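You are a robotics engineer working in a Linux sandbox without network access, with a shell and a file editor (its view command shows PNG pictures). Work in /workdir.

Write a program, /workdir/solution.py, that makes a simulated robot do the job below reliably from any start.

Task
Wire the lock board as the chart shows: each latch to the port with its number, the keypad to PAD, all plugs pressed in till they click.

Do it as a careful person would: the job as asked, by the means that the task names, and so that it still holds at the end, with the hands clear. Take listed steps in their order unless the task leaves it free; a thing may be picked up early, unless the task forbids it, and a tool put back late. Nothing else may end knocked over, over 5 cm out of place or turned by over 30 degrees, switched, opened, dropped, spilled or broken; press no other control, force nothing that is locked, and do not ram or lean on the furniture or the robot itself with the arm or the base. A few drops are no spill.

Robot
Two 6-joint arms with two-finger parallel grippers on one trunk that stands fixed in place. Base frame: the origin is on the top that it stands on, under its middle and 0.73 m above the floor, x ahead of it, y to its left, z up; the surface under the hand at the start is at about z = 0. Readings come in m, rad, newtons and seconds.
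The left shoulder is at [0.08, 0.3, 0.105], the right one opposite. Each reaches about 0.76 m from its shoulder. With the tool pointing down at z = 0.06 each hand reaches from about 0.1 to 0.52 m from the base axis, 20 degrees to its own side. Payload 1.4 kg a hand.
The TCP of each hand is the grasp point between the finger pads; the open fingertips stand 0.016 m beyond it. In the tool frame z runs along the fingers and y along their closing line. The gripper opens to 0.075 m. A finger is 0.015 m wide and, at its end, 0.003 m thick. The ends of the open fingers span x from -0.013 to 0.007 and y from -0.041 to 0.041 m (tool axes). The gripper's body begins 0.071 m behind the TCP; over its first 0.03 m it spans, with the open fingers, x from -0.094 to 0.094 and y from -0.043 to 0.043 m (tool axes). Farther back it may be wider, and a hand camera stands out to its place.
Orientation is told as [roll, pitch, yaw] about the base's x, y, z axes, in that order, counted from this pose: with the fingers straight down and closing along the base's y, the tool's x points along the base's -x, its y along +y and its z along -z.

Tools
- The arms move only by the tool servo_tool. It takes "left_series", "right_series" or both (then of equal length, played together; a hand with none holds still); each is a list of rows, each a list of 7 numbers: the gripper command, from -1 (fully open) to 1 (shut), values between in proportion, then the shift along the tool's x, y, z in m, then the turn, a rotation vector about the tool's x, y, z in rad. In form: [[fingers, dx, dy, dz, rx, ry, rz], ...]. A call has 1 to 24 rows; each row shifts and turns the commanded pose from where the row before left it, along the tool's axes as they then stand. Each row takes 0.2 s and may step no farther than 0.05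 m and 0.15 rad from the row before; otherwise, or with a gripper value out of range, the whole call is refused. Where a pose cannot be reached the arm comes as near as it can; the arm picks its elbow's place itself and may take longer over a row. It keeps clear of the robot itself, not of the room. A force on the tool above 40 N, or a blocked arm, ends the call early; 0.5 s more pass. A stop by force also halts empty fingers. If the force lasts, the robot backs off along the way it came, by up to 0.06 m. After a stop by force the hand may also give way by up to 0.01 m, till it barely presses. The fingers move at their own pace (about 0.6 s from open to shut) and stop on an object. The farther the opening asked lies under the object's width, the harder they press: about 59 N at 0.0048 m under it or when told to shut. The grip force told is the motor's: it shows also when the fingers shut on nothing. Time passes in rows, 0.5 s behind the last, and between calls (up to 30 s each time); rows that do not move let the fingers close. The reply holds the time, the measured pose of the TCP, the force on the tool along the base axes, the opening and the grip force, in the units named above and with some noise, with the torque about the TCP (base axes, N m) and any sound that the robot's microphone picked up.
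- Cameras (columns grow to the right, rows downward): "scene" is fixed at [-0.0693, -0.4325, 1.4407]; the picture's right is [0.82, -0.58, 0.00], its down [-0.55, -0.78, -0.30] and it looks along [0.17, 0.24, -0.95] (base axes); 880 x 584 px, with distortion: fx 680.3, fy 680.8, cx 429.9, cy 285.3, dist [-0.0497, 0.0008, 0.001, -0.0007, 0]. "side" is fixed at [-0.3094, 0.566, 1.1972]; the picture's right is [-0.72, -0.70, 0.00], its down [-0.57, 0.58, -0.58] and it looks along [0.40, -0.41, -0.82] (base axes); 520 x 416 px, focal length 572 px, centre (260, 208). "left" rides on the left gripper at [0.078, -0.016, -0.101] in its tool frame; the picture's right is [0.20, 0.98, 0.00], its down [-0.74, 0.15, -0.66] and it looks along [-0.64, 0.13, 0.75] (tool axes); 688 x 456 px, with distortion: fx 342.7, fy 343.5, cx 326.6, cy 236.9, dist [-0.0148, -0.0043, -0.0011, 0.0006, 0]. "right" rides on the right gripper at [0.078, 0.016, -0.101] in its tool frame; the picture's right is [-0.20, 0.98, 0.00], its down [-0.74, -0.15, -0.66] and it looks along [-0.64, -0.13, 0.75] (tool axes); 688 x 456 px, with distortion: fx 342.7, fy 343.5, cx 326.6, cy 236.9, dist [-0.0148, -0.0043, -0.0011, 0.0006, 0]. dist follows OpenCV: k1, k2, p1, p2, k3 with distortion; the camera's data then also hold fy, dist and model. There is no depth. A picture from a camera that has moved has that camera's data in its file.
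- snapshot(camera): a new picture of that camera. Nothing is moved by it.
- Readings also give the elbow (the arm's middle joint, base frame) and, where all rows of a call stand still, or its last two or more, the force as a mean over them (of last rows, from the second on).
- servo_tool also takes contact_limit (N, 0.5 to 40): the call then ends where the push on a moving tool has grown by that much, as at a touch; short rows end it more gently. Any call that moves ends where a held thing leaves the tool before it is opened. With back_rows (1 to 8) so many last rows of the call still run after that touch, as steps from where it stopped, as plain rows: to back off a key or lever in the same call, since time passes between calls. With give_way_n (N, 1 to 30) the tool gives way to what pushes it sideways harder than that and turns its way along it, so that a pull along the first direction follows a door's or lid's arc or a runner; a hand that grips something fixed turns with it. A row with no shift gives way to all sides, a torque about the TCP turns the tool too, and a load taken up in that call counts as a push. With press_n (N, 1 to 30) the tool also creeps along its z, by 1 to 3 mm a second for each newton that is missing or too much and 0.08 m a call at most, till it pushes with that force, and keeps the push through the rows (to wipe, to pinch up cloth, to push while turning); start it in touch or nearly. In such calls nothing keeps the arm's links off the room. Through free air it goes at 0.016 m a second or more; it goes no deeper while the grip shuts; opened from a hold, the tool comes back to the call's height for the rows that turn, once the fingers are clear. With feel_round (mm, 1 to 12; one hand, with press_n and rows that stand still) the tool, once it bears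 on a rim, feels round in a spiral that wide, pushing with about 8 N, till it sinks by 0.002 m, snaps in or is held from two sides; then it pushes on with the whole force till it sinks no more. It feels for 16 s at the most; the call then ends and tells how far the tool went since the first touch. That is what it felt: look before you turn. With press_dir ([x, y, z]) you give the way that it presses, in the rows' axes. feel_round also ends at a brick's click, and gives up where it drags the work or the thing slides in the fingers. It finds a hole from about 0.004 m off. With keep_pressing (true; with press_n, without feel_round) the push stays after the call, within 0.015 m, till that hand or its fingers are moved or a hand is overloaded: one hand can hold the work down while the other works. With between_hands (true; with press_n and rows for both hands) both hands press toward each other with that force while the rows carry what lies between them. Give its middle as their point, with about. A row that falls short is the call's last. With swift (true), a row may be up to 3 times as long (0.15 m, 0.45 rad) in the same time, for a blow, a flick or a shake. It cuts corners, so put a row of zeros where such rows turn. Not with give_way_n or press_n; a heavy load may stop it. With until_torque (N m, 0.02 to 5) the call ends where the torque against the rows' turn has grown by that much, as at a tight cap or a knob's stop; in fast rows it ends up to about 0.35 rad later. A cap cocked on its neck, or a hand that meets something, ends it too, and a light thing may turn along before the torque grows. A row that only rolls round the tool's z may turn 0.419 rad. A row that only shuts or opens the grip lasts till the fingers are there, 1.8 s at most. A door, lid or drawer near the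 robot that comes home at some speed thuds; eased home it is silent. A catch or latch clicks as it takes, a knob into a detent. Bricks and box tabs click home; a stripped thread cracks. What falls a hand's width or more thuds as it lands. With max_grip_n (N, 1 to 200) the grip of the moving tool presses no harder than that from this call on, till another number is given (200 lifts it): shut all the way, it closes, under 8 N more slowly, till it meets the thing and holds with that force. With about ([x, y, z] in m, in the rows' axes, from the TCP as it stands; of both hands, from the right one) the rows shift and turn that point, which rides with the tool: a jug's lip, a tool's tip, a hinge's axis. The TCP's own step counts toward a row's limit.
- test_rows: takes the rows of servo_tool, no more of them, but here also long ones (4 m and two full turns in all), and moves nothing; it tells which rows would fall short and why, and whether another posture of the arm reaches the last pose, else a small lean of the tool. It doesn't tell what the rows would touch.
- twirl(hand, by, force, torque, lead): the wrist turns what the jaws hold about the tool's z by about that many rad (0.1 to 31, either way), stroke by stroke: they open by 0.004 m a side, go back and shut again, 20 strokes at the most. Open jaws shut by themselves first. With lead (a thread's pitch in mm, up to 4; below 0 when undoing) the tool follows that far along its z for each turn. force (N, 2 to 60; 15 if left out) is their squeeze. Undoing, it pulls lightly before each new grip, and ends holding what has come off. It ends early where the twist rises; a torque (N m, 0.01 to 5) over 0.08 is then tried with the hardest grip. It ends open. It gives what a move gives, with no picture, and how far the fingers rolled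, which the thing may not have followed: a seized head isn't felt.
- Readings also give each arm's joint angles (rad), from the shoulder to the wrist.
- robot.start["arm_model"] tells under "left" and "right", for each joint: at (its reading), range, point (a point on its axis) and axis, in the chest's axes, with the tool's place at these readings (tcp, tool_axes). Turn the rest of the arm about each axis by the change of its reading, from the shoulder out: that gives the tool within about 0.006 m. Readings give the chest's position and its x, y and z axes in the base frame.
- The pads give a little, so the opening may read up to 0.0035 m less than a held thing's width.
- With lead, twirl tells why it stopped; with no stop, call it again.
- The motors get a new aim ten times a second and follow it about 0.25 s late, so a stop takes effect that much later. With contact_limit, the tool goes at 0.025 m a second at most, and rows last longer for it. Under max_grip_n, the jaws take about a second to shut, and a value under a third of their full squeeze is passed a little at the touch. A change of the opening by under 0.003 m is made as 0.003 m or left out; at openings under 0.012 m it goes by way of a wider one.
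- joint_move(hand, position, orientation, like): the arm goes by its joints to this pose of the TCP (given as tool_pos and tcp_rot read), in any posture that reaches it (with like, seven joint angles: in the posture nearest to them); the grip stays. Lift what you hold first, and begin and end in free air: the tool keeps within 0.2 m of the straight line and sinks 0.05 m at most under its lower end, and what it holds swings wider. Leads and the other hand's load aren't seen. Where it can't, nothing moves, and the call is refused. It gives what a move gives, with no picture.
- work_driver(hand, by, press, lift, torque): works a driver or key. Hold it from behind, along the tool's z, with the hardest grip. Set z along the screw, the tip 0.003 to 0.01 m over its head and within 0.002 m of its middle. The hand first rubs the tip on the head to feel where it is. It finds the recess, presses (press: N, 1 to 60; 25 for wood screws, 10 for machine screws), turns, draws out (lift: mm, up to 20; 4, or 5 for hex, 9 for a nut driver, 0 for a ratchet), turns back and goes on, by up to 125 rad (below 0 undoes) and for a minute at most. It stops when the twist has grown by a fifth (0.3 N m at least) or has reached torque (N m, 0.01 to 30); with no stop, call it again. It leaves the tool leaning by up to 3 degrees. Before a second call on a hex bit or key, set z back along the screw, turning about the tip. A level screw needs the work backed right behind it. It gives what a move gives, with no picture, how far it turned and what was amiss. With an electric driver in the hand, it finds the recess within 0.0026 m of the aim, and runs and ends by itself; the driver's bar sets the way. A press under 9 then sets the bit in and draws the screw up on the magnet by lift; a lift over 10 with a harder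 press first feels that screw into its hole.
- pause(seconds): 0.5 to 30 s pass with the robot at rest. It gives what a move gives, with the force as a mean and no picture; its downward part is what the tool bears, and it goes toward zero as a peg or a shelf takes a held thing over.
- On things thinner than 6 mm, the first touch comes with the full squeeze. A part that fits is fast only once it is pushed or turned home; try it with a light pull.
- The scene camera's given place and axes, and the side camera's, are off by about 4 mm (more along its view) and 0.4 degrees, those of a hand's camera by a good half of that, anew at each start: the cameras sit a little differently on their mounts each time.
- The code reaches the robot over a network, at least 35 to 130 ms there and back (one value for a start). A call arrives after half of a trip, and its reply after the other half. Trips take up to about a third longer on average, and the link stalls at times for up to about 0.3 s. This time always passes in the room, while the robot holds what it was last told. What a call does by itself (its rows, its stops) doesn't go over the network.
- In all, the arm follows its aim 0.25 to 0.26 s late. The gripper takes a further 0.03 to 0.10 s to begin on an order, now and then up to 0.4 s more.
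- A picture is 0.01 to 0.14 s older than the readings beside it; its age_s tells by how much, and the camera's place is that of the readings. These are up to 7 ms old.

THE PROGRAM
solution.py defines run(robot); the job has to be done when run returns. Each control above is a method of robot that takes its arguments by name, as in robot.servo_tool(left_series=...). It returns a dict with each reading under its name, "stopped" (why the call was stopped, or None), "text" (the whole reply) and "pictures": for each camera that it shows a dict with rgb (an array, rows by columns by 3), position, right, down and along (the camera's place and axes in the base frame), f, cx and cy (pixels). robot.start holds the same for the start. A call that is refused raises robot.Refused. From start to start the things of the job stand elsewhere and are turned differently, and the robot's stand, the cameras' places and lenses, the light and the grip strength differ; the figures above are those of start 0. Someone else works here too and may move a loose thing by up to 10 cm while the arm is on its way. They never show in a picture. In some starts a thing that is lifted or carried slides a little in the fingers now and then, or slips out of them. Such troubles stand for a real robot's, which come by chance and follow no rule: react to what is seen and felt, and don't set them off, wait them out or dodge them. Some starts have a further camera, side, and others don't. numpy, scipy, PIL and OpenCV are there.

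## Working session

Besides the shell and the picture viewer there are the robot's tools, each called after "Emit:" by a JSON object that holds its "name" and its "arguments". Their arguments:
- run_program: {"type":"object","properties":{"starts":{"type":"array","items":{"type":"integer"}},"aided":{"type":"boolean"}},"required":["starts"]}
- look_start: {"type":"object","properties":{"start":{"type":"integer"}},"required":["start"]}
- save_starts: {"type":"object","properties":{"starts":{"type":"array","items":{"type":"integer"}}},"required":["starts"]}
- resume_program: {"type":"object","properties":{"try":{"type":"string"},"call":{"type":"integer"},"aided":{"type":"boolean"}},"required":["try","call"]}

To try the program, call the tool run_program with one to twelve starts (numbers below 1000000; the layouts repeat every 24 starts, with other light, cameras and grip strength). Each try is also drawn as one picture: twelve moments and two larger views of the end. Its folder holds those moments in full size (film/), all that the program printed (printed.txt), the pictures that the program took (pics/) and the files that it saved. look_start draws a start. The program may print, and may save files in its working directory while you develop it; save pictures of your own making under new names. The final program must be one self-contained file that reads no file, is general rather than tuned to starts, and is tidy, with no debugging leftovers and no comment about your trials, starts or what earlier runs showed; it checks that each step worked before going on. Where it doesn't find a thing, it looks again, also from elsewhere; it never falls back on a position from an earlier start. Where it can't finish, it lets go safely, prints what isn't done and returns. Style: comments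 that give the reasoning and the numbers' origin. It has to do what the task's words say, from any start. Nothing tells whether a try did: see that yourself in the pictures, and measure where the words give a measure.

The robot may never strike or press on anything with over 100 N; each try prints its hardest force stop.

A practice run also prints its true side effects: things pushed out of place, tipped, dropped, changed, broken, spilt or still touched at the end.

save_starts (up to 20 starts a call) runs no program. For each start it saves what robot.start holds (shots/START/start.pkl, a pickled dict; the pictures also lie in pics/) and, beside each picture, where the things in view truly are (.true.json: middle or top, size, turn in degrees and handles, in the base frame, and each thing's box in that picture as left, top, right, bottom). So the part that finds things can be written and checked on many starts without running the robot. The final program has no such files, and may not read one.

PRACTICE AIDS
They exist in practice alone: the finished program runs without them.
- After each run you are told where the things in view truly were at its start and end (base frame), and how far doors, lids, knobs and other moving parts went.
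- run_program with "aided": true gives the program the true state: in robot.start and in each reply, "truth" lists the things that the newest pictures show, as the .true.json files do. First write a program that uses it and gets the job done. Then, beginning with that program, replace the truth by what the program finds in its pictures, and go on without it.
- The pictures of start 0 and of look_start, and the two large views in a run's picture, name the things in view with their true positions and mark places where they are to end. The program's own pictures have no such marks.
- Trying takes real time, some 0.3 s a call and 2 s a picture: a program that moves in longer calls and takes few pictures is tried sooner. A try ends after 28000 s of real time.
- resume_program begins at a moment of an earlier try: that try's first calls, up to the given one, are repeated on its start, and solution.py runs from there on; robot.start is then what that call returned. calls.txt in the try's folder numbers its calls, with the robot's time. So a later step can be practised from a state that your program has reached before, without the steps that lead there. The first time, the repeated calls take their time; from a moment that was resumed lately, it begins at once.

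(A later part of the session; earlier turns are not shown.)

View /workdir/dev/t.png

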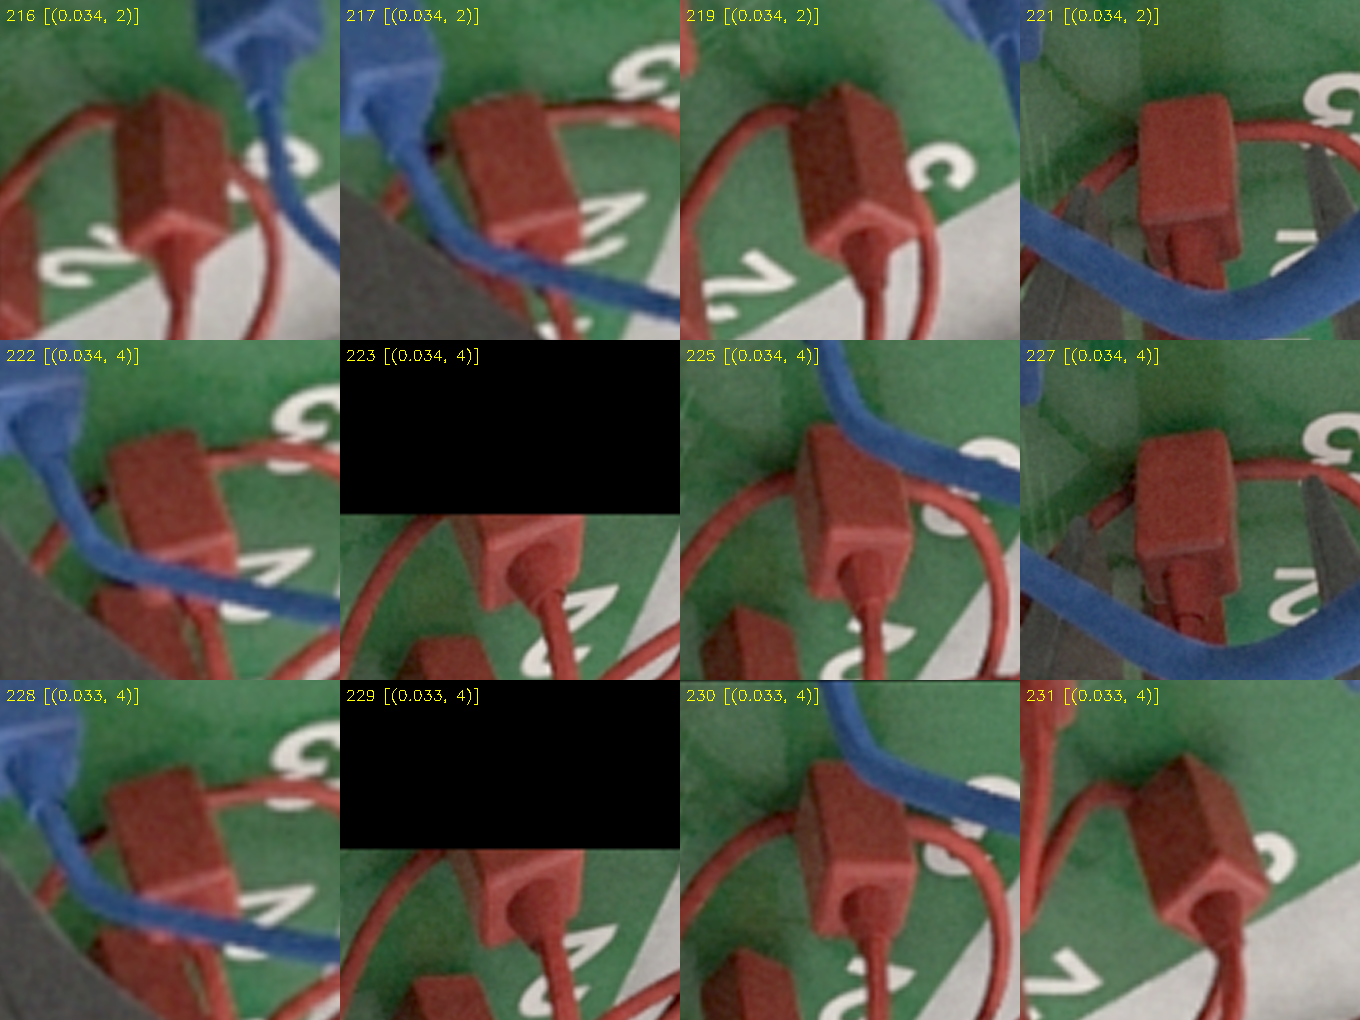

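```bash
cd /workdir; wc -l src/*.py; cat src/70_job.py
```

```text
   138 src/10_base.py
   288 src/20_plate.py
   294 src/30_plug.py
    69 src/33_cord.py
    60 src/35_fingers.py
   256 src/40_arm.py
   231 src/50_room.py
   180 src/60_plan.py
   659 src/70_job.py
    10 src/90_run.py
  2185 total
# ---------------------------------------------------------------------------
# The job
# ---------------------------------------------------------------------------

HIGH, LOW = 0.16, 0.10          # the TCP's height on its way: over the cords, or with a lead that is tied
SURE = 0.6                      # the share of a plug's outline that has to agree; a cord reaches 0.57
HARD = 13                       # the cost from which a way to a socket is better avoided; 8 is usual
TRIES, PRESSES = 12, 3          # for each socket: to get a plug in, and to press a raised one down
RAISED = 0.001                  # the least rise that a look tells from none; it is good to 0.4 mm
LIGHT_GRIP = 1.5                # N: holds a plug, yet lets 2 to 4 N at its nose turn it


def off_ray(view, through, point):
    """How far a point lies from the line of sight through another."""
    return norm(np.cross(point - view.t, through - view.t)) / norm(through - view.t)


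def among(place, places):
    return any(norm(place - other) < 0.015 for other in places)


def around(*places):
    return np.vstack([place + ring(0.035, 0)[::2] for place in places])


class Job:
    def __init__(self, robot):
        self.robot = robot
        self.arms = {hand: Arm(robot, hand) for hand in SIDE}
        self.room = None
        self.active = None          # the arm that is away from its rest
        self.spots = []             # where the scene camera sees red or blue that no hand has looked at
        self.spares = []            # the unused leads' plugs, as they lay when the last lead was taken
        self.taken_from = None      # the pose at which the plug in the hand was taken
        self.sighted = set()        # the hands that have found themselves by the plate
        self.tries = dict.fromkeys(SOCKETS, 0)
        self.laid_out = set()       # the sockets for which a free end has been laid out
        self.raised = {}            # by socket, how far plugs were last seen to stand over their homes
        self.presses = dict.fromkeys(SOCKETS, 0)

    # -- getting about

    def prepare(self):
        """Find the plate, the chart and the leads. The arms hide one part at the start and another at rest."""
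        pictures = self.robot.start["pictures"]
        views = [View(pictures["scene"])]
        match = search_plate(views[0])
        if match[0] < PLATE_MATCH and "side" in pictures:
            match = max(match, search_plate(View(pictures["side"])), key=first)
        self.room = Room(match[1], self.arms)
        for arm in sorted(self.arms.values(), key=lambda arm: -self.room.route(arm, self.room.rest(arm), HIGH)[1]):
            self.park(arm)
        views.append(self.overview())
        match = max(match, search_plate(views[1]), key=first)
        for y, arm in itertools.product((0.2, 0.0), self.arms.values()):
            if match[0] < PLATE_MATCH:
                _, pose, _ = self.room.viewpoint(arm, around(np.array([0.35, y * SIDE[arm.hand], 0.0])))
                self.travel(arm, pose, HIGH)
                match = max(match, search_plate(arm.picture()), key=first)
                self.park(arm)
        if match[0] < PLATE_MATCH:
            raise Setback("the lock board is not in sight")
        self.room.plate = match[1]
        self.room.chart = find_chart(views, self.room.plate)
        self.spots = [spot for view in views for spot in self.spots_in(view)]

    def overview(self):
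        return View(self.robot.snapshot(camera="scene")["pictures"]["scene"])

    def spots_in(self, view):
        """Kind and place of whatever is red or blue and as thick as a plug, 4 to 14 pixels from afar."""
        spots = []
        for kind in SHAPE:
            depth = cv2.distanceTransform((view.colour(kind) > 0).astype(np.uint8), cv2.DIST_L2, 5)
            rows, cols = np.nonzero((depth >= cv2.dilate(depth, np.ones((5, 5)))) & (depth > 1.9) & (depth < 7))
            if len(rows):
                rays = view.rays(np.c_[cols, rows])
                places = view.t + rays * (0.007 - view.t[2]) / rays[:, 2:]
                spots += [(kind, place) for place in places if self.room.on_bench(place)]
        return spots

    def travel(self, arm, pose, height):
        goal = arm.joints_for(*pose)
        arm.check_reach([goal])
        self.go(arm, goal, height)
        # 35 mm short means a pull of 10 N, as by a cord that has caught on something.
        if norm(arm.pose[0] - pose[0]) > 0.035:
            raise Setback(f"something holds the {arm.hand} hand back")

    def go(self, arm, goal, height):
        joints, gap = self.room.route(arm, goal, height)
        if gap < 0:
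            # No lean clears that line, so go by way of the rest, where the arm is drawn in.
            between = self.room.rest(arm)
            between[0] = arm.q[0]
            arm.through(self.room.route(arm, between, height)[0])
            joints, _ = self.room.route(arm, goal, height)
        arm.through(joints)

    def park(self, arm):
        arm.open_to(FULL_OPENING)
        self.go(arm, self.room.rest(arm), HIGH)

    def use(self, arm):
        """Only one arm is out at a time. Before its first work it finds itself by the plate."""
        if self.active not in (None, arm):
            self.park(self.active)
        self.active = arm
        earlier = []
        while arm.hand not in self.sighted:
            _, pose, ray = self.room.viewpoint(arm, around(self.room.plate.point(-20, 50 * SIDE[arm.hand])), earlier)
            if pose is None or len(earlier) > 4:
                raise Setback(f"the {arm.hand} hand does not see the plate")
            earlier.append(ray)
            self.travel(arm, pose, HIGH)
            if arm.sight_plate(arm.picture(), self.room.plate):
                self.sighted.add(arm.hand)

    def look(self, arm):
        view = arm.picture()
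        arm.sight_plate(view, self.room.plate)
        return view

    # -- finding plugs

    def look_at(self, points, earlier, steep=1.0):
        """A picture of those points by the hand that gets there best, from a new side."""
        options = [(*self.room.viewpoint(arm, points, earlier, steep), arm) for arm in self.arms.values()]
        _, pose, ray, arm = min(options, key=lambda option: option[0] + 1.5 * (option[3] is not self.active))
        if pose is None:
            return None
        planned_blind = arm.hand not in self.sighted
        self.use(arm)
        if planned_blind:
            return self.look_at(points, earlier, steep)
        earlier.append(ray)
        arm.open_to(FULL_OPENING)
        self.travel(arm, pose, HIGH)
        return self.look(arm)

    def loose_in(self, view, kind, centre, radius, height=0.012):
        """The plugs near `centre` that are in no socket."""
        def wanted(place):
            return norm(place - centre) < radius and all(
                off_ray(view, place, other.place) > 0.009 for other in self.room.seated.values() if other.kind == kind)

        return [plug for plug in plugs_in(view, kind, wanted, self.room.ground_at, height)
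                if plug.quality > SURE and -0.015 < plug.place[2] < 0.1 and self.room.on_bench(plug.place)
                and not self.room.seems_seated(plug)]

    def remember(self, view, kind, centre, radius):
        """Bring the list of loose plugs up to date for the part of the bench that the view shows well."""
        def shown(place):
            return (norm(place - centre) < radius and norm(place - view.t) < 0.42
                    and view.shows(place + 0.02 * CORNERS * [1, 1, 0]).all())

        def better(new):
            """A partly hidden plug may seem to stand on end; then an earlier, clearer fit counts."""
            same = [old for old in self.room.loose if old.kind == kind and off_ray(view, new.place, old.place) < 0.01]
            return new if new.flat else copy.copy(max([new, *same], key=lambda plug: plug.quality))

        found = [better(new) for new in self.loose_in(view, kind, centre, radius)]
        self.room.loose = [old for old in self.room.loose if old.kind != kind or not shown(old.place)
                           and all(norm(old.place - new.place) > 0.025 for new in found)] + found
        self.spots = [(colour, place) for colour, place in self.spots if colour != kind or not shown(place)]

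    def best_of(self, plugs, socket):
        """Cost, Planner and Grasp: the cheapest way to get one of the plugs into the socket."""
        plate, best = self.room.plate, (np.inf, None, None)
        hole = plate.point(*SOCKETS[socket])
        for plug in sorted(plugs, key=lambda plug: norm(plug.place - hole)):
            # A plug that is left behind near the chart tends to be dragged against it.
            left = max([plate.local(other.place)[0] - 75 for other in plugs if are_mates(plug, other)] + [0])
            for arm in self.arms.values():
                extra = 12 * norm(plug.place - hole) + 0.06 * left + 0.5 * (arm is not self.active)
                planner = Planner(self.room, arm, plug.kind, socket, plug.place)
                cost, grasp = planner.grasp(plug, best[0] - extra)
                best = min(best, (cost + extra, planner, grasp), key=first)
        return best

    def find_spare(self, kind, socket):
        """Planner and Grasp for the best plug of an unused lead."""
        plate, hole = self.room.plate, self.room.plate.point(*SOCKETS[socket])
        side = np.sign(SOCKETS[socket][1])
        beside = [plate.point(x, s * y, -11) for s in (side, -side) for y in (290, 460) for x in (-200, 0)]
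        earlier = []
        for search in range(2 + len(beside)):
            if search == 1:
                self.rest()
                self.spots = self.spots_in(self.overview())
            while True:
                spots = [place for colour, place in self.spots
                         if colour == kind and (search > 0 or plate.local(place)[1] * side > 0)]
                if not spots:
                    break
                near = min(spots, key=lambda place: norm(place - hole))
                group = [place for place in spots if norm(place - near) < 0.2]
                target = (np.min(group, 0) + np.max(group, 0)) / 2
                view = self.look_at(np.array(group), [])
                self.spots = [spot for spot in self.spots if spot[1] is not near]
                if view:
                    self.remember(view, kind, target, 0.3)
            view = self.look_at(around(beside[search - 2]), earlier) if search > 1 else None
            if view:
                self.remember(view, kind, beside[search - 2], 0.3)
            best = self.best_of([plug for plug in self.room.loose if plug.kind == kind], socket)
            if best[1]:
                return best[1:]
        raise Setback(f"no {kind} lead is in reach for {socket}")

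    def follow_cord(self, anchor):
        """The free plug on the cord of a seated one; None unless that is sure, as all red leads look alike."""
        def near(place):
            return norm(place - anchor.place) < 0.34

        room, kind, stale = self.room, anchor.kind, list(self.room.loose)
        spares = [plug.place for plug in self.spares if plug.kind == kind and near(plug.place)]
        begun = sum((a in room.seated) != (b in room.seated) for colour, a, b in WIRING if colour == kind)
        # The free end has trailed along from where the lead lay, and mostly ends within 0.2 m.
        back = (anchor.source - anchor.place) * [1, 1, 0]
        points = around(anchor.place, anchor.place + 0.04 * UP + 0.06 * anchor.trail,
                        anchor.place * [1, 1, 0] + back * 0.18 / max(norm(back), 0.18))
        views, earlier, verdicts = [], [], []
        for looks in range(6):
            view = self.look_at(points, earlier)
            if view:
                views = views[-2:] + [view]
                self.remember(view, kind, anchor.place, 0.36)
            if len(views) < 2:
                continue
            # Unused leads lie where they lay, or were moved whole. Rivals are the plugs that may pass
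            # for the end all the same: unused ones that are gone from their places, and other free ends.
            plugs = [plug for plug in room.loose if plug.kind == kind and near(plug.place)]
            ends = [plug for plug in plugs
                    if not among(plug.place, spares) and not any(are_mates(plug, other) for other in plugs)]
            rivals = begun - 1 + sum(not among(place, [plug.place for plug in plugs]) for place in spares)
            # The right end mostly misfits by 0.3 to 1. Where cords cross, so may a wrong one; so with
            # rivals about, looks from several sides have to agree.
            cord, misfits = trace_cord(views, room.plate, anchor, ends)
            fitting = [end for end, misfit in zip(ends, misfits) if misfit < 1.2]
            if len(fitting) == 1:
                verdicts.append(fitting[0].place)
                needed = 3 if len(ends) <= rivals else 2 if len(ends) > 1 else 1
                if sum(among(place, verdicts[-1:]) for place in verdicts) >= needed:
                    return fitting[0]
            # Where much of the cord is hidden, the trace fails. But if all unused plugs are seen
            # in their places, the one other plug is the end.
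            unsure = [place for place in spares if not among(place, [new.place for new in plugs if new not in stale])]
            unsure += [place for colour, place in self.spots if colour == kind and near(place)]
            if len(ends) == begun == 1 and ends[0] not in stale and not unsure:
                return ends[0]
            if fitting or ends and looks % 2:
                points = around(anchor.place, *[end.place for end in ends], *([] if fitting else unsure))
            else:
                points = around(anchor.place, *cord[13::12] * [1, 1, 0])
        return None

    def track(self, view, plug):
        """The same plug in a new picture."""
        if plug in self.room.seated.values():
            return plug
        others = [other.place for other in self.room.loose if other is not plug]
        seen = [either_side(view, refine_plug(view, plug.kind, plug.pose, plug.flat, plug.ground))]
        if seen[0].quality < 0.78:
            seen += [new for new in self.loose_in(view, plug.kind, plug.place, 0.06, plug.place[2] - plug.ground)
                     if all(norm(new.place - other) > min(0.015, norm(new.place - plug.place)) for other in others)]
        new = max(seen, key=lambda new: new.quality - 4 * norm(new.place - plug.place))
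        self.room.loose = [other for other in self.room.loose if other is not plug]
        if new.quality < 0.5 or self.room.seems_seated(new):
            raise Setback("the plug is no longer where it was")
< truncated lines 283-388 >
...gle)))
            if left < np.radians(6) or now <= then + turn_risk(held):
                break
            if steps == 7 or force > 10:
                self.room.failed.append(arm.pose)
                break
            aim = turned(held, held.angle - turn.sense * left / np.ceil(left / np.radians(25)))
            start, (p, R) = turn.pose(held, aim, 0.004), turn.pose(aim, aim)
            arm.move(shifted(start, 0.016 * UP), start, step=0.012, max_grip_n=LIGHT_GRIP)
            arm.settle(start, held.tip, 0.002, 2)
            arm.bear([turn.pose(held, aim), (p, R)], held.tip, force * turn.way)
            # By how much the hand has fallen short tells what force was lacking.
            force += SPRING * (p + R @ held.tip - arm.at(held.tip)) @ turn.way
            # The wall hides the plug's front, so the look is taken over it.
            clear = shifted(arm.pose, -0.003 * turn.way)
            arm.move(clear, shifted(clear, 0.018 * UP))
            held = self.see_held(arm, turned(held, (held.angle + 2 * aim.angle) / 3), 0.004, 0.35)
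        arm.move(shifted(arm.pose, 0.012 * UP), max_grip_n=200)
        return held

    def gauged(self, arm, held):
        """The plug that stands on the board's level, seen anew if it shows well.

        A picture tells the line of sight to it well but its distance only to 1.5 mm. Weighed
        against the arm's 0.7 mm in height, a tip that seems 1 mm too high is 1 mm farther off.
        """
        _, held = max(self.glance(arm, held), (0.45, held), key=first)
        sight, down = (held.place - arm.mount[1]) / norm(held.place - arm.mount[1]), -arm.pose[1][2]
        high = np.clip(arm.at(held.tip)[2] - TOP, -0.006, 0.006)
        return held.at(held.place + high * (sight + (1 - sight @ down) * down), held.angle)

    def enter(self, arm, held, facing, hole, aside):
        """Stand the plug beside the socket, then on it, each time corrected by the last miss.

        Gives the plug as held once its tip has sunk into the socket's mouth, else None.
        """
        pose = upright_pose(held, facing, hole + aside)
        landing, above = arm.joints_for(*pose), arm.joints_for(*shifted(pose, 0.014 * UP))
        arm.check_reach([landing, above])
        descent = landing - above
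        arm.land(landing, descent, held.tip)
        held, aim = self.gauged(arm, held), hole
        # What is left in doubt is mostly the distance from the camera, so the search runs that way.
        search = iter([(-2.5, 0), (2.5, 0), (0, 2.2), (0, -2.2), (-4.5, 0), (4.5, 0)] * 2)
        for attempt in range(9):
            goal = arm.joints_for(*upright_pose(held, facing, np.r_[aim[:2], arm.at(held.tip)[2]]))
            arm.check_reach([goal])
            landing = landing + goal - arm.q
            arm.land(landing, descent, held.tip)
            self.look(arm)
            tip = arm.at(held.tip)
            if tip[2] < TOP - 0.0009 and norm((tip - hole)[:2]) < 0.006:
                return held
            if norm((tip - aim)[:2]) < 0.0013:
                aim = hole + rot_z(facing)[:, :2] @ next(search) / 1000
        return None

    def push(self, arm, held, facing, hole):
        """Push the plug home in steps of force; tells whether it clicked."""
        clicks, shape = arm.heard.count("snap"), SHAPE[held.kind]
        home = upright_pose(held, facing, hole - (shape.tip - shape.half[2]) * UP)
        # A plug snaps in at 15 to 22 N; from about 27 N on it slides in the fingers.
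        for force in (18, 26):
            # The jolt of the click may set off the stop at 40 N, which does no harm.
            with contextlib.suppress(Setback):
                arm.bear([home], held.tip, -force * UP, 6)
            if arm.heard.count("snap") > clicks:
                break
        arm.relax()
        return arm.heard.count("snap") > clicks

    def insert(self, arm, socket, held, facing, height):
        hole = self.room.plate.point(*SOCKETS[socket])
        # The flat to touch lies clear of the socket: beside a round one, along a blue one, off the keys.
        aside = 0.009 * heading(facing + np.pi / 2) if held.kind == "red" else 0.014 * self.room.plate.R[:, 0]
        self.travel(arm, upright_pose(held, facing, hole + aside + 0.03 * UP), height)
        for side in (1, -1, 1):
            held = self.see_held(arm, held)
            entered = self.enter(arm, held, facing, hole, side * aside)
            if entered and self.push(arm, entered, facing, hole):
                return
            arm.move(shifted(arm.pose, 0.02 * UP), step=0.005)
        raise Setback(f"the plug does not click into {socket}")

    def release(self, arm):
        arm.open_to(RELEASE_OPENING)
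        for _ in range(3):
            arm.wait(2, max_grip_n=200)
            if arm.opening > 0.022:
                break
        self.taken_from = None
        arm.move(shifted(arm.pose, 0.02 * UP), backed(shifted(arm.pose, 0.02 * UP), 0.025), step=0.015)
        # A cord may be looped round the fingers. It slips off as they rise, but not once they are wide open.
        arm.through([self.room.raised(arm, HIGH - 0.02)])

    def end_cost(self, kind, place, hole, socket):
        """The cost of bringing a free end into `socket` that has trailed to `place` from the plug in `hole`."""
        x, y, _ = place - hole
        return self.best_of([Plug(kind, lying(*place[:2], np.arctan2(y, x), place[2] + 0.007))], socket)[0]

    def trails_badly(self, planner, socket):
        """Whether a lead from afar would leave its free end hard to take; that trails 0.15 to 0.2 m behind."""
        back = (planner.source - planner.hole) * [1, 1, 0]
        return norm(back) > 0.25 and any(
            self.end_cost(planner.kind, planner.hole * [1, 1, 0] + far * back / norm(back), planner.hole, socket) > HARD
            for far in (0.15, 0.2))

    def laying(self, planner, socket):
        """A good place to let the free end down for `socket`, and the joint angles that do so; or None."""
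        (places, clear), hole, options = self.room.open_ground(), planner.hole, []
        goal, far = self.room.plate.point(*SOCKETS[socket]), np.linalg.norm((places - hole)[:, :2], axis=1)
        # The plug comes down within about 40 mm of the aim. A cord that gets caught on its way pulls plugs out.
        worth = np.minimum(clear, 0.05) - [self.room.detour(hole + 0.013 * UP, place, goal + 0.013 * UP) / 2 for place in places]
        worth[(far < 0.11) | (far > 0.19)] = -1
        for _ in range(8):
            k = worth.argmax()
            # The lead hangs 0.27 m long: it passes over the other cords from 0.39 m and lies down from 0.25 m.
            joints = self.room.hanging(planner.arm, places[k], (0.39, 0.32, 0.25))
            if joints:
                options.append((min(self.end_cost(planner.kind, places[k], hole, socket), 20) - 150 * worth[k], places[k], joints))
            worth[np.linalg.norm(places - places[k], axis=1) < 0.05] = -1
        return min(options, key=first)[1:] if options else None

    def lay_out(self, tied, socket):
        """For a free end that is out of sight or reach: pull the lead out of `tied`, lay it out and plug it in again."""
        _, planner, grasp = self.best_of([self.room.seated[tied]], tied)
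        laying = planner and self.laying(planner, socket)
        if not laying:
            raise Setback(f"the lead in {tied} can't be laid out")
        self.seat(planner, tied, self.pick(planner, grasp), LOW, laying)

    def connect(self, kind, socket, other):
        """Put a plug into the socket: the free end of the lead in the socket `other`, or else a new lead's."""
        if other in self.room.seated:
            end = self.follow_cord(self.room.seated[other]) if self.tries[socket] % 4 else None
            cost, planner, grasp = self.best_of([end] if end else [], socket)
            # A grasp that barely fits is worth the risk only once the lead has been laid out.
            if cost > (2 * HARD if socket in self.laid_out else HARD):
                self.laid_out.add(socket)
                self.room.loose = [plug for plug in self.room.loose if plug is not end]
                self.lay_out(other, socket)
            else:
                self.seat(planner, socket, self.pick(planner, grasp), LOW)
        else:
            planner, grasp = self.find_spare(kind, socket)
            held = self.pick(planner, grasp)
            self.spares = list(self.room.loose)
            self.seat(planner, socket, held, HIGH, self.trails_badly(planner, other) and self.laying(planner, other))

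    def seat(self, planner, socket, held, height, laying=None):
        """Turn the held plug upright, lay the lead out if that is asked for, and push the plug home."""
        arm, kind = planner.arm, planner.kind
        planner.obstacles = self.room.obstacles(arm)
        for _ in range(3):
            _, turn = planner.way(held)
            if turn:
                held, height = self.turn(planner, turn, height), LOW
        if laying:
            planner.source, joints = laying
        _, facing = planner.insertion(held)
        if facing is None:
            raise Setback("the plug can't be pushed in as it is held")
        if laying:
            self.go(arm, joints[0], 0.39)
            arm.wait(8)                         # till the lead stops swinging
            arm.ramp(joints[1:], [4, 4])
            height = LOW
        self.insert(arm, socket, held, facing, height)
        seated = Plug(kind, (tool_axes(facing), planner.hole + SHAPE[kind].half[2] * UP))
        seated.trail, seated.source = -heading(facing), planner.source
        self.room.seated[socket], self.room.failed, self.taken_from = seated, [], None
        self.release(arm)

    # -- the work as a whole

    def inspect(self):
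        """Look at the seated plugs: strike off those that three looks do not find, and note the raised ones."""
        for arm in self.arms.values():
            arm.heard = ""
        seated, sights = self.room.seated, {socket: [] for socket in self.room.seated}

        def unsure(socket):
            return sum(weight for _, weight in sights[socket]) < 6      # that is 0.4 mm

        self.raised = {}
        for socket in list(seated):
            earlier = []
            while unsure(socket) and len(earlier) < 3:
                near = [plug.place for other, plug in seated.items() if unsure(other)
                        and norm(plug.place - seated[socket].place) < (0.01 if earlier else 0.13)]
                # A rise shows best from the side, but from very low other plugs and cords get in the way.
                view = self.look_at(around(*near), earlier, 0.7)
                if view is None:
                    raise Setback(f"no hand can look at {socket}")
                for other, plug in seated.items():
                    sights[other] += filter(None, [rise_of(view, plug)])
            if not sights[socket]:
                print("The plug has come out of", socket)
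                del seated[socket]
        for socket in seated:
            # The guess before any sight is that the plug is home, give or take 1.5 mm.
            rises, weights = np.array([(0.0, 0.45), *sights[socket]]).T
            if rises @ weights > RAISED * weights.sum():
                self.raised[socket] = rises @ weights / weights.sum()

    def press_home(self, socket):
        """A pull of 9 N at its cord draws a plug up by as much as 4 mm without a sound; 12 N bring it back."""
        _, planner, grasp = self.best_of([self.room.seated[socket]], socket)
        if planner is None:
            raise Setback(f"no hand can take the plug in {socket}")
        grasp, pose = self.approach(planner, grasp)
        self.close_on(planner.arm, shifted(pose, self.raised[socket] * UP), True)
        planner.arm.bear([pose], grasp.held.tip, -18 * UP, 6)
        planner.arm.relax()
        self.release(planner.arm)

    def rest(self):
        if self.active:
            self.park(self.active)
        self.active = None

    def put_back(self):
        """Bring a plug that the hand still holds down to where it was taken."""
        arm, pose, self.taken_from = self.active, self.taken_from, None
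        if pose:
            self.spots += [(kind, pose[0]) for kind in SHAPE]
        if pose and arm.opening > 0.005:
            arm.wait(max_grip_n=200)
            self.travel(arm, backed(pose, 0.055), LOW)
            arm.move(backed(pose, 0.02))

    def attempt(self, step, *args):
        """Do a step and tell whether it worked. If not, free the hand, so that the work can go on."""
        try:
            step(*args)
        except Exception as why:
            print("Setback:", why)
            self.recover()
            return False
        return True

    def recover(self):
        if self.active:
            self.room.failed.append(self.active.pose)
            # What was seen of the plugs by the hand may have been wrong, so they are to be seen anew.
            doubted = [plug for plug in self.room.loose if norm(plug.place - self.active.at(GRIP)) < 0.07]
            self.room.loose = [plug for plug in self.room.loose if plug not in doubted]
            self.spots += [(plug.kind, plug.place) for plug in doubted]
            for step in (self.put_back, lambda: self.release(self.active)):
                with contextlib.suppress(Setback, self.robot.Refused):
                    step()

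    def next_step(self):
        """Kind of lead, socket, and the socket for its other end; a begun lead goes first."""
        seated = self.room.seated
        for kind, a, b in sorted(WIRING, key=lambda lead: not any(end in seated for end in lead[1:])):
            # A lead that will not go in by one end is begun by the other.
            for socket, other in sorted(((a, b), (b, a)), key=lambda ends: self.tries[ends[0]] // 4):
                if socket not in seated:
                    return kind, socket, other
        return None

    def work(self):
        """Wire lead after lead until a last look finds all plugs home, or a socket has had its tries."""
        inspected = False
        while True:
            step = self.next_step()
            raised = [socket for socket in self.raised if self.presses[socket] < PRESSES]
            if any("pop" in arm.heard for arm in self.arms.values()) or not step and not inspected:
                if not any(self.attempt(self.inspect) for _ in range(3)):
                    print("The plugs could not be checked by sight")
                inspected = True
            elif step and self.tries[step[1]] < TRIES:
                self.tries[step[1]] += 1
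                self.attempt(self.connect, *step)
                inspected = False
            elif raised and not step:
                for socket in raised:
                    self.presses[socket] += 1
                    self.attempt(self.press_home, socket)
                inspected = False
            else:
                break
        self.attempt(self.rest)
```

```bash
cd /workdir; sed -n 280,392p src/70_job.py
```

```text
        arm.open_to(PICK_OPENINGS[0])
        self.travel(arm, backed(grasp.pose(plug), 0.055), HIGH)
        near = 0                                # how many looks were taken from just over the plug
        for looks in range(8):
            plug = self.track(self.look(arm), plug)
            if not looks or not grasp.suits(plug):
                grasp = planner.grasp(plug, near=grasp.axes)[1] or grasp
            if not grasp.suits(plug):
                raise Setback("the plug can't be taken as it lies")
            pose = grasp.pose(plug)
            turn = norm(rot_vector(arm.pose[1].T @ pose[1]))
            off = norm((pose[1].T @ (arm.at(GRIP) - pose[0]) - GRIP)[:2]) + 0.015 * turn
            if off > (0.016 if near else 0.025) or turn > 0.6:
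                arm.move(backed(arm.pose, 0.02))
                self.travel(arm, backed(pose, 0.055), LOW)
                near = 0
            elif near and off < grasp.opening / 2 - 0.0085 + 0.002 * (near - 1):
                return grasp, pose
            else:
                arm.open_to(grasp.opening)
                arm.move(*[backed(pose, by) for by in ((0.018,) if near else (0.03, 0.018))], step=0.012)
                near += 1
        raise Setback("the plug keeps moving")

    def close_on(self, arm, pose, seated):
        """Go the last way down to a plug and shut the fingers on it."""
        arm.move(backed(pose, 0.007), pose, step=0.008)
        arm.settle(pose, GRIP, 0.002, 1)
        miss = pose[0] + pose[1] @ GRIP - arm.at(GRIP)
        if miss @ pose[1][:, 2] > 0.004:
            # A cord under the fingers holds the soft arm off, so it is pressed down with up to 5 N.
            arm.bear([pose], GRIP, min(SPRING, 5 / norm(miss)) * miss)
        # A finger that meets something fixed at full speed strikes it hard; under 8 N they shut slowly.
        arm.open_to(0)
        for squeeze in (7, 15, 30, 200) if seated else (7, 200):
            arm.wait(max_grip_n=squeeze)
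        self.check_grip(arm)

    def pick(self, planner, grasp):
        """Take a plug and lift it, out of its socket if it is in one; gives it as held."""
        arm, room = planner.arm, self.room
        grasp, pose = self.approach(planner, grasp)
        seated = grasp.plug in room.seated.values()
        self.close_on(arm, pose, seated)
        room.loose = [other for other in room.loose
                      if norm(other.place - arm.at(GRIP)) > 0.015 and not are_mates(grasp.plug, other)]
        if seated:
            self.pull_out(arm, grasp, pose)
        self.taken_from = pose
        arm.through([room.raised(arm, pose[0][2] + 0.05)])
        return self.see_held(arm, Held(planner.kind, arm.span > 0.0144, grasp.held.place, grasp.held.angle), 0.006, 0.45)

    def pull_out(self, arm, grasp, pose):
        """A plug comes out of its socket at about 9 N, and is heard to."""
        for force in (10, 15):
            arm.bear([shifted(pose, 0.012 * UP)], grasp.held.tip, force * UP, 4)
            if "pop" in arm.heard:
                arm.heard = ""
                self.room.seated = {socket: plug for socket, plug in self.room.seated.items() if plug is not grasp.plug}
                return
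        raise Setback("the plug does not come out")

    @staticmethod
    def check_grip(arm):
        """The body's sides measure 14 and 15 mm; a cord that is caught with it adds more."""
        if not 0.0132 < arm.span < 0.0156:
            raise Setback("the fingers hold no plug by its body")

    def glance(self, arm, guess, shift=0.003, turn=0.2):
        """Quality and pose of the plug in the fingers. A cord that crosses it may suggest a wrong pose,
        so one far from the guess has to fit clearly better."""
        self.check_grip(arm)
        view = self.look(arm).seen_from(arm.mount)
        near = fit_held(view, guess, shift, turn)
        wide = fit_held(view, guess, 0.009, 0.7) if near[0] < 0.6 else near
        return wide if wide[0] > near[0] + 0.1 else near

    def see_held(self, arm, guess, *doubt):
        """The plug in the fingers. If a cord hides it, the hand rises and swivels for another look."""
        quality, held = self.glance(arm, guess, *doubt)
        if quality < 0.55:
            p, R = shifted(arm.pose, 0.025 * UP)
            arm.move((p, R))
            arm.through([max((arm.joints_for(p, rot_z(by) @ R) for by in (0.5, -0.5)), key=joint_margin)])
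            quality, held = max(self.glance(arm, guess, *doubt), (quality, held), key=first)
        if quality < 0.4:
            raise Setback("the plug sits badly in the fingers")
        return held

    def turn(self, planner, turn, height):
        """Turn the plug in the fingers against a wall, step by step; gives it as then held."""
        arm = planner.arm
        self.travel(arm, shifted(turn.pose(turn.held, turn.held, 0.004), 0.022 * UP), height)
        held, force = self.see_held(arm, turn.held), 4.0
        for steps in itertools.count():
            left = turn.sense * (held.angle - turn.angle)
            now, then = (planner.insertion(plug)[0] for plug in (held, turned(held, turn.angle)))
            if left < np.radians(6) or now <= then + turn_risk(held):
                break
            if steps == 7 or force > 10:
                self.room.failed.append(arm.pose)
                break
            aim = turned(held, held.angle - turn.sense * left / np.ceil(left / np.radians(25)))
            start, (p, R) = turn.pose(held, aim, 0.004), turn.pose(aim, aim)
            arm.move(shifted(start, 0.016 * UP), start, step=0.012, max_grip_n=LIGHT_GRIP)
            arm.settle(start, held.tip, 0.002, 2)
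            arm.bear([turn.pose(held, aim), (p, R)], held.tip, force * turn.way)
            # By how much the hand has fallen short tells what force was lacking.
            force += SPRING * (p + R @ held.tip - arm.at(held.tip)) @ turn.way
            # The wall hides the plug's front, so the look is taken over it.
            clear = shifted(arm.pose, -0.003 * turn.way)
            arm.move(clear, shifted(clear, 0.018 * UP))
            held = self.see_held(arm, turned(held, (held.angle + 2 * aim.angle) / 3), 0.004, 0.35)
```

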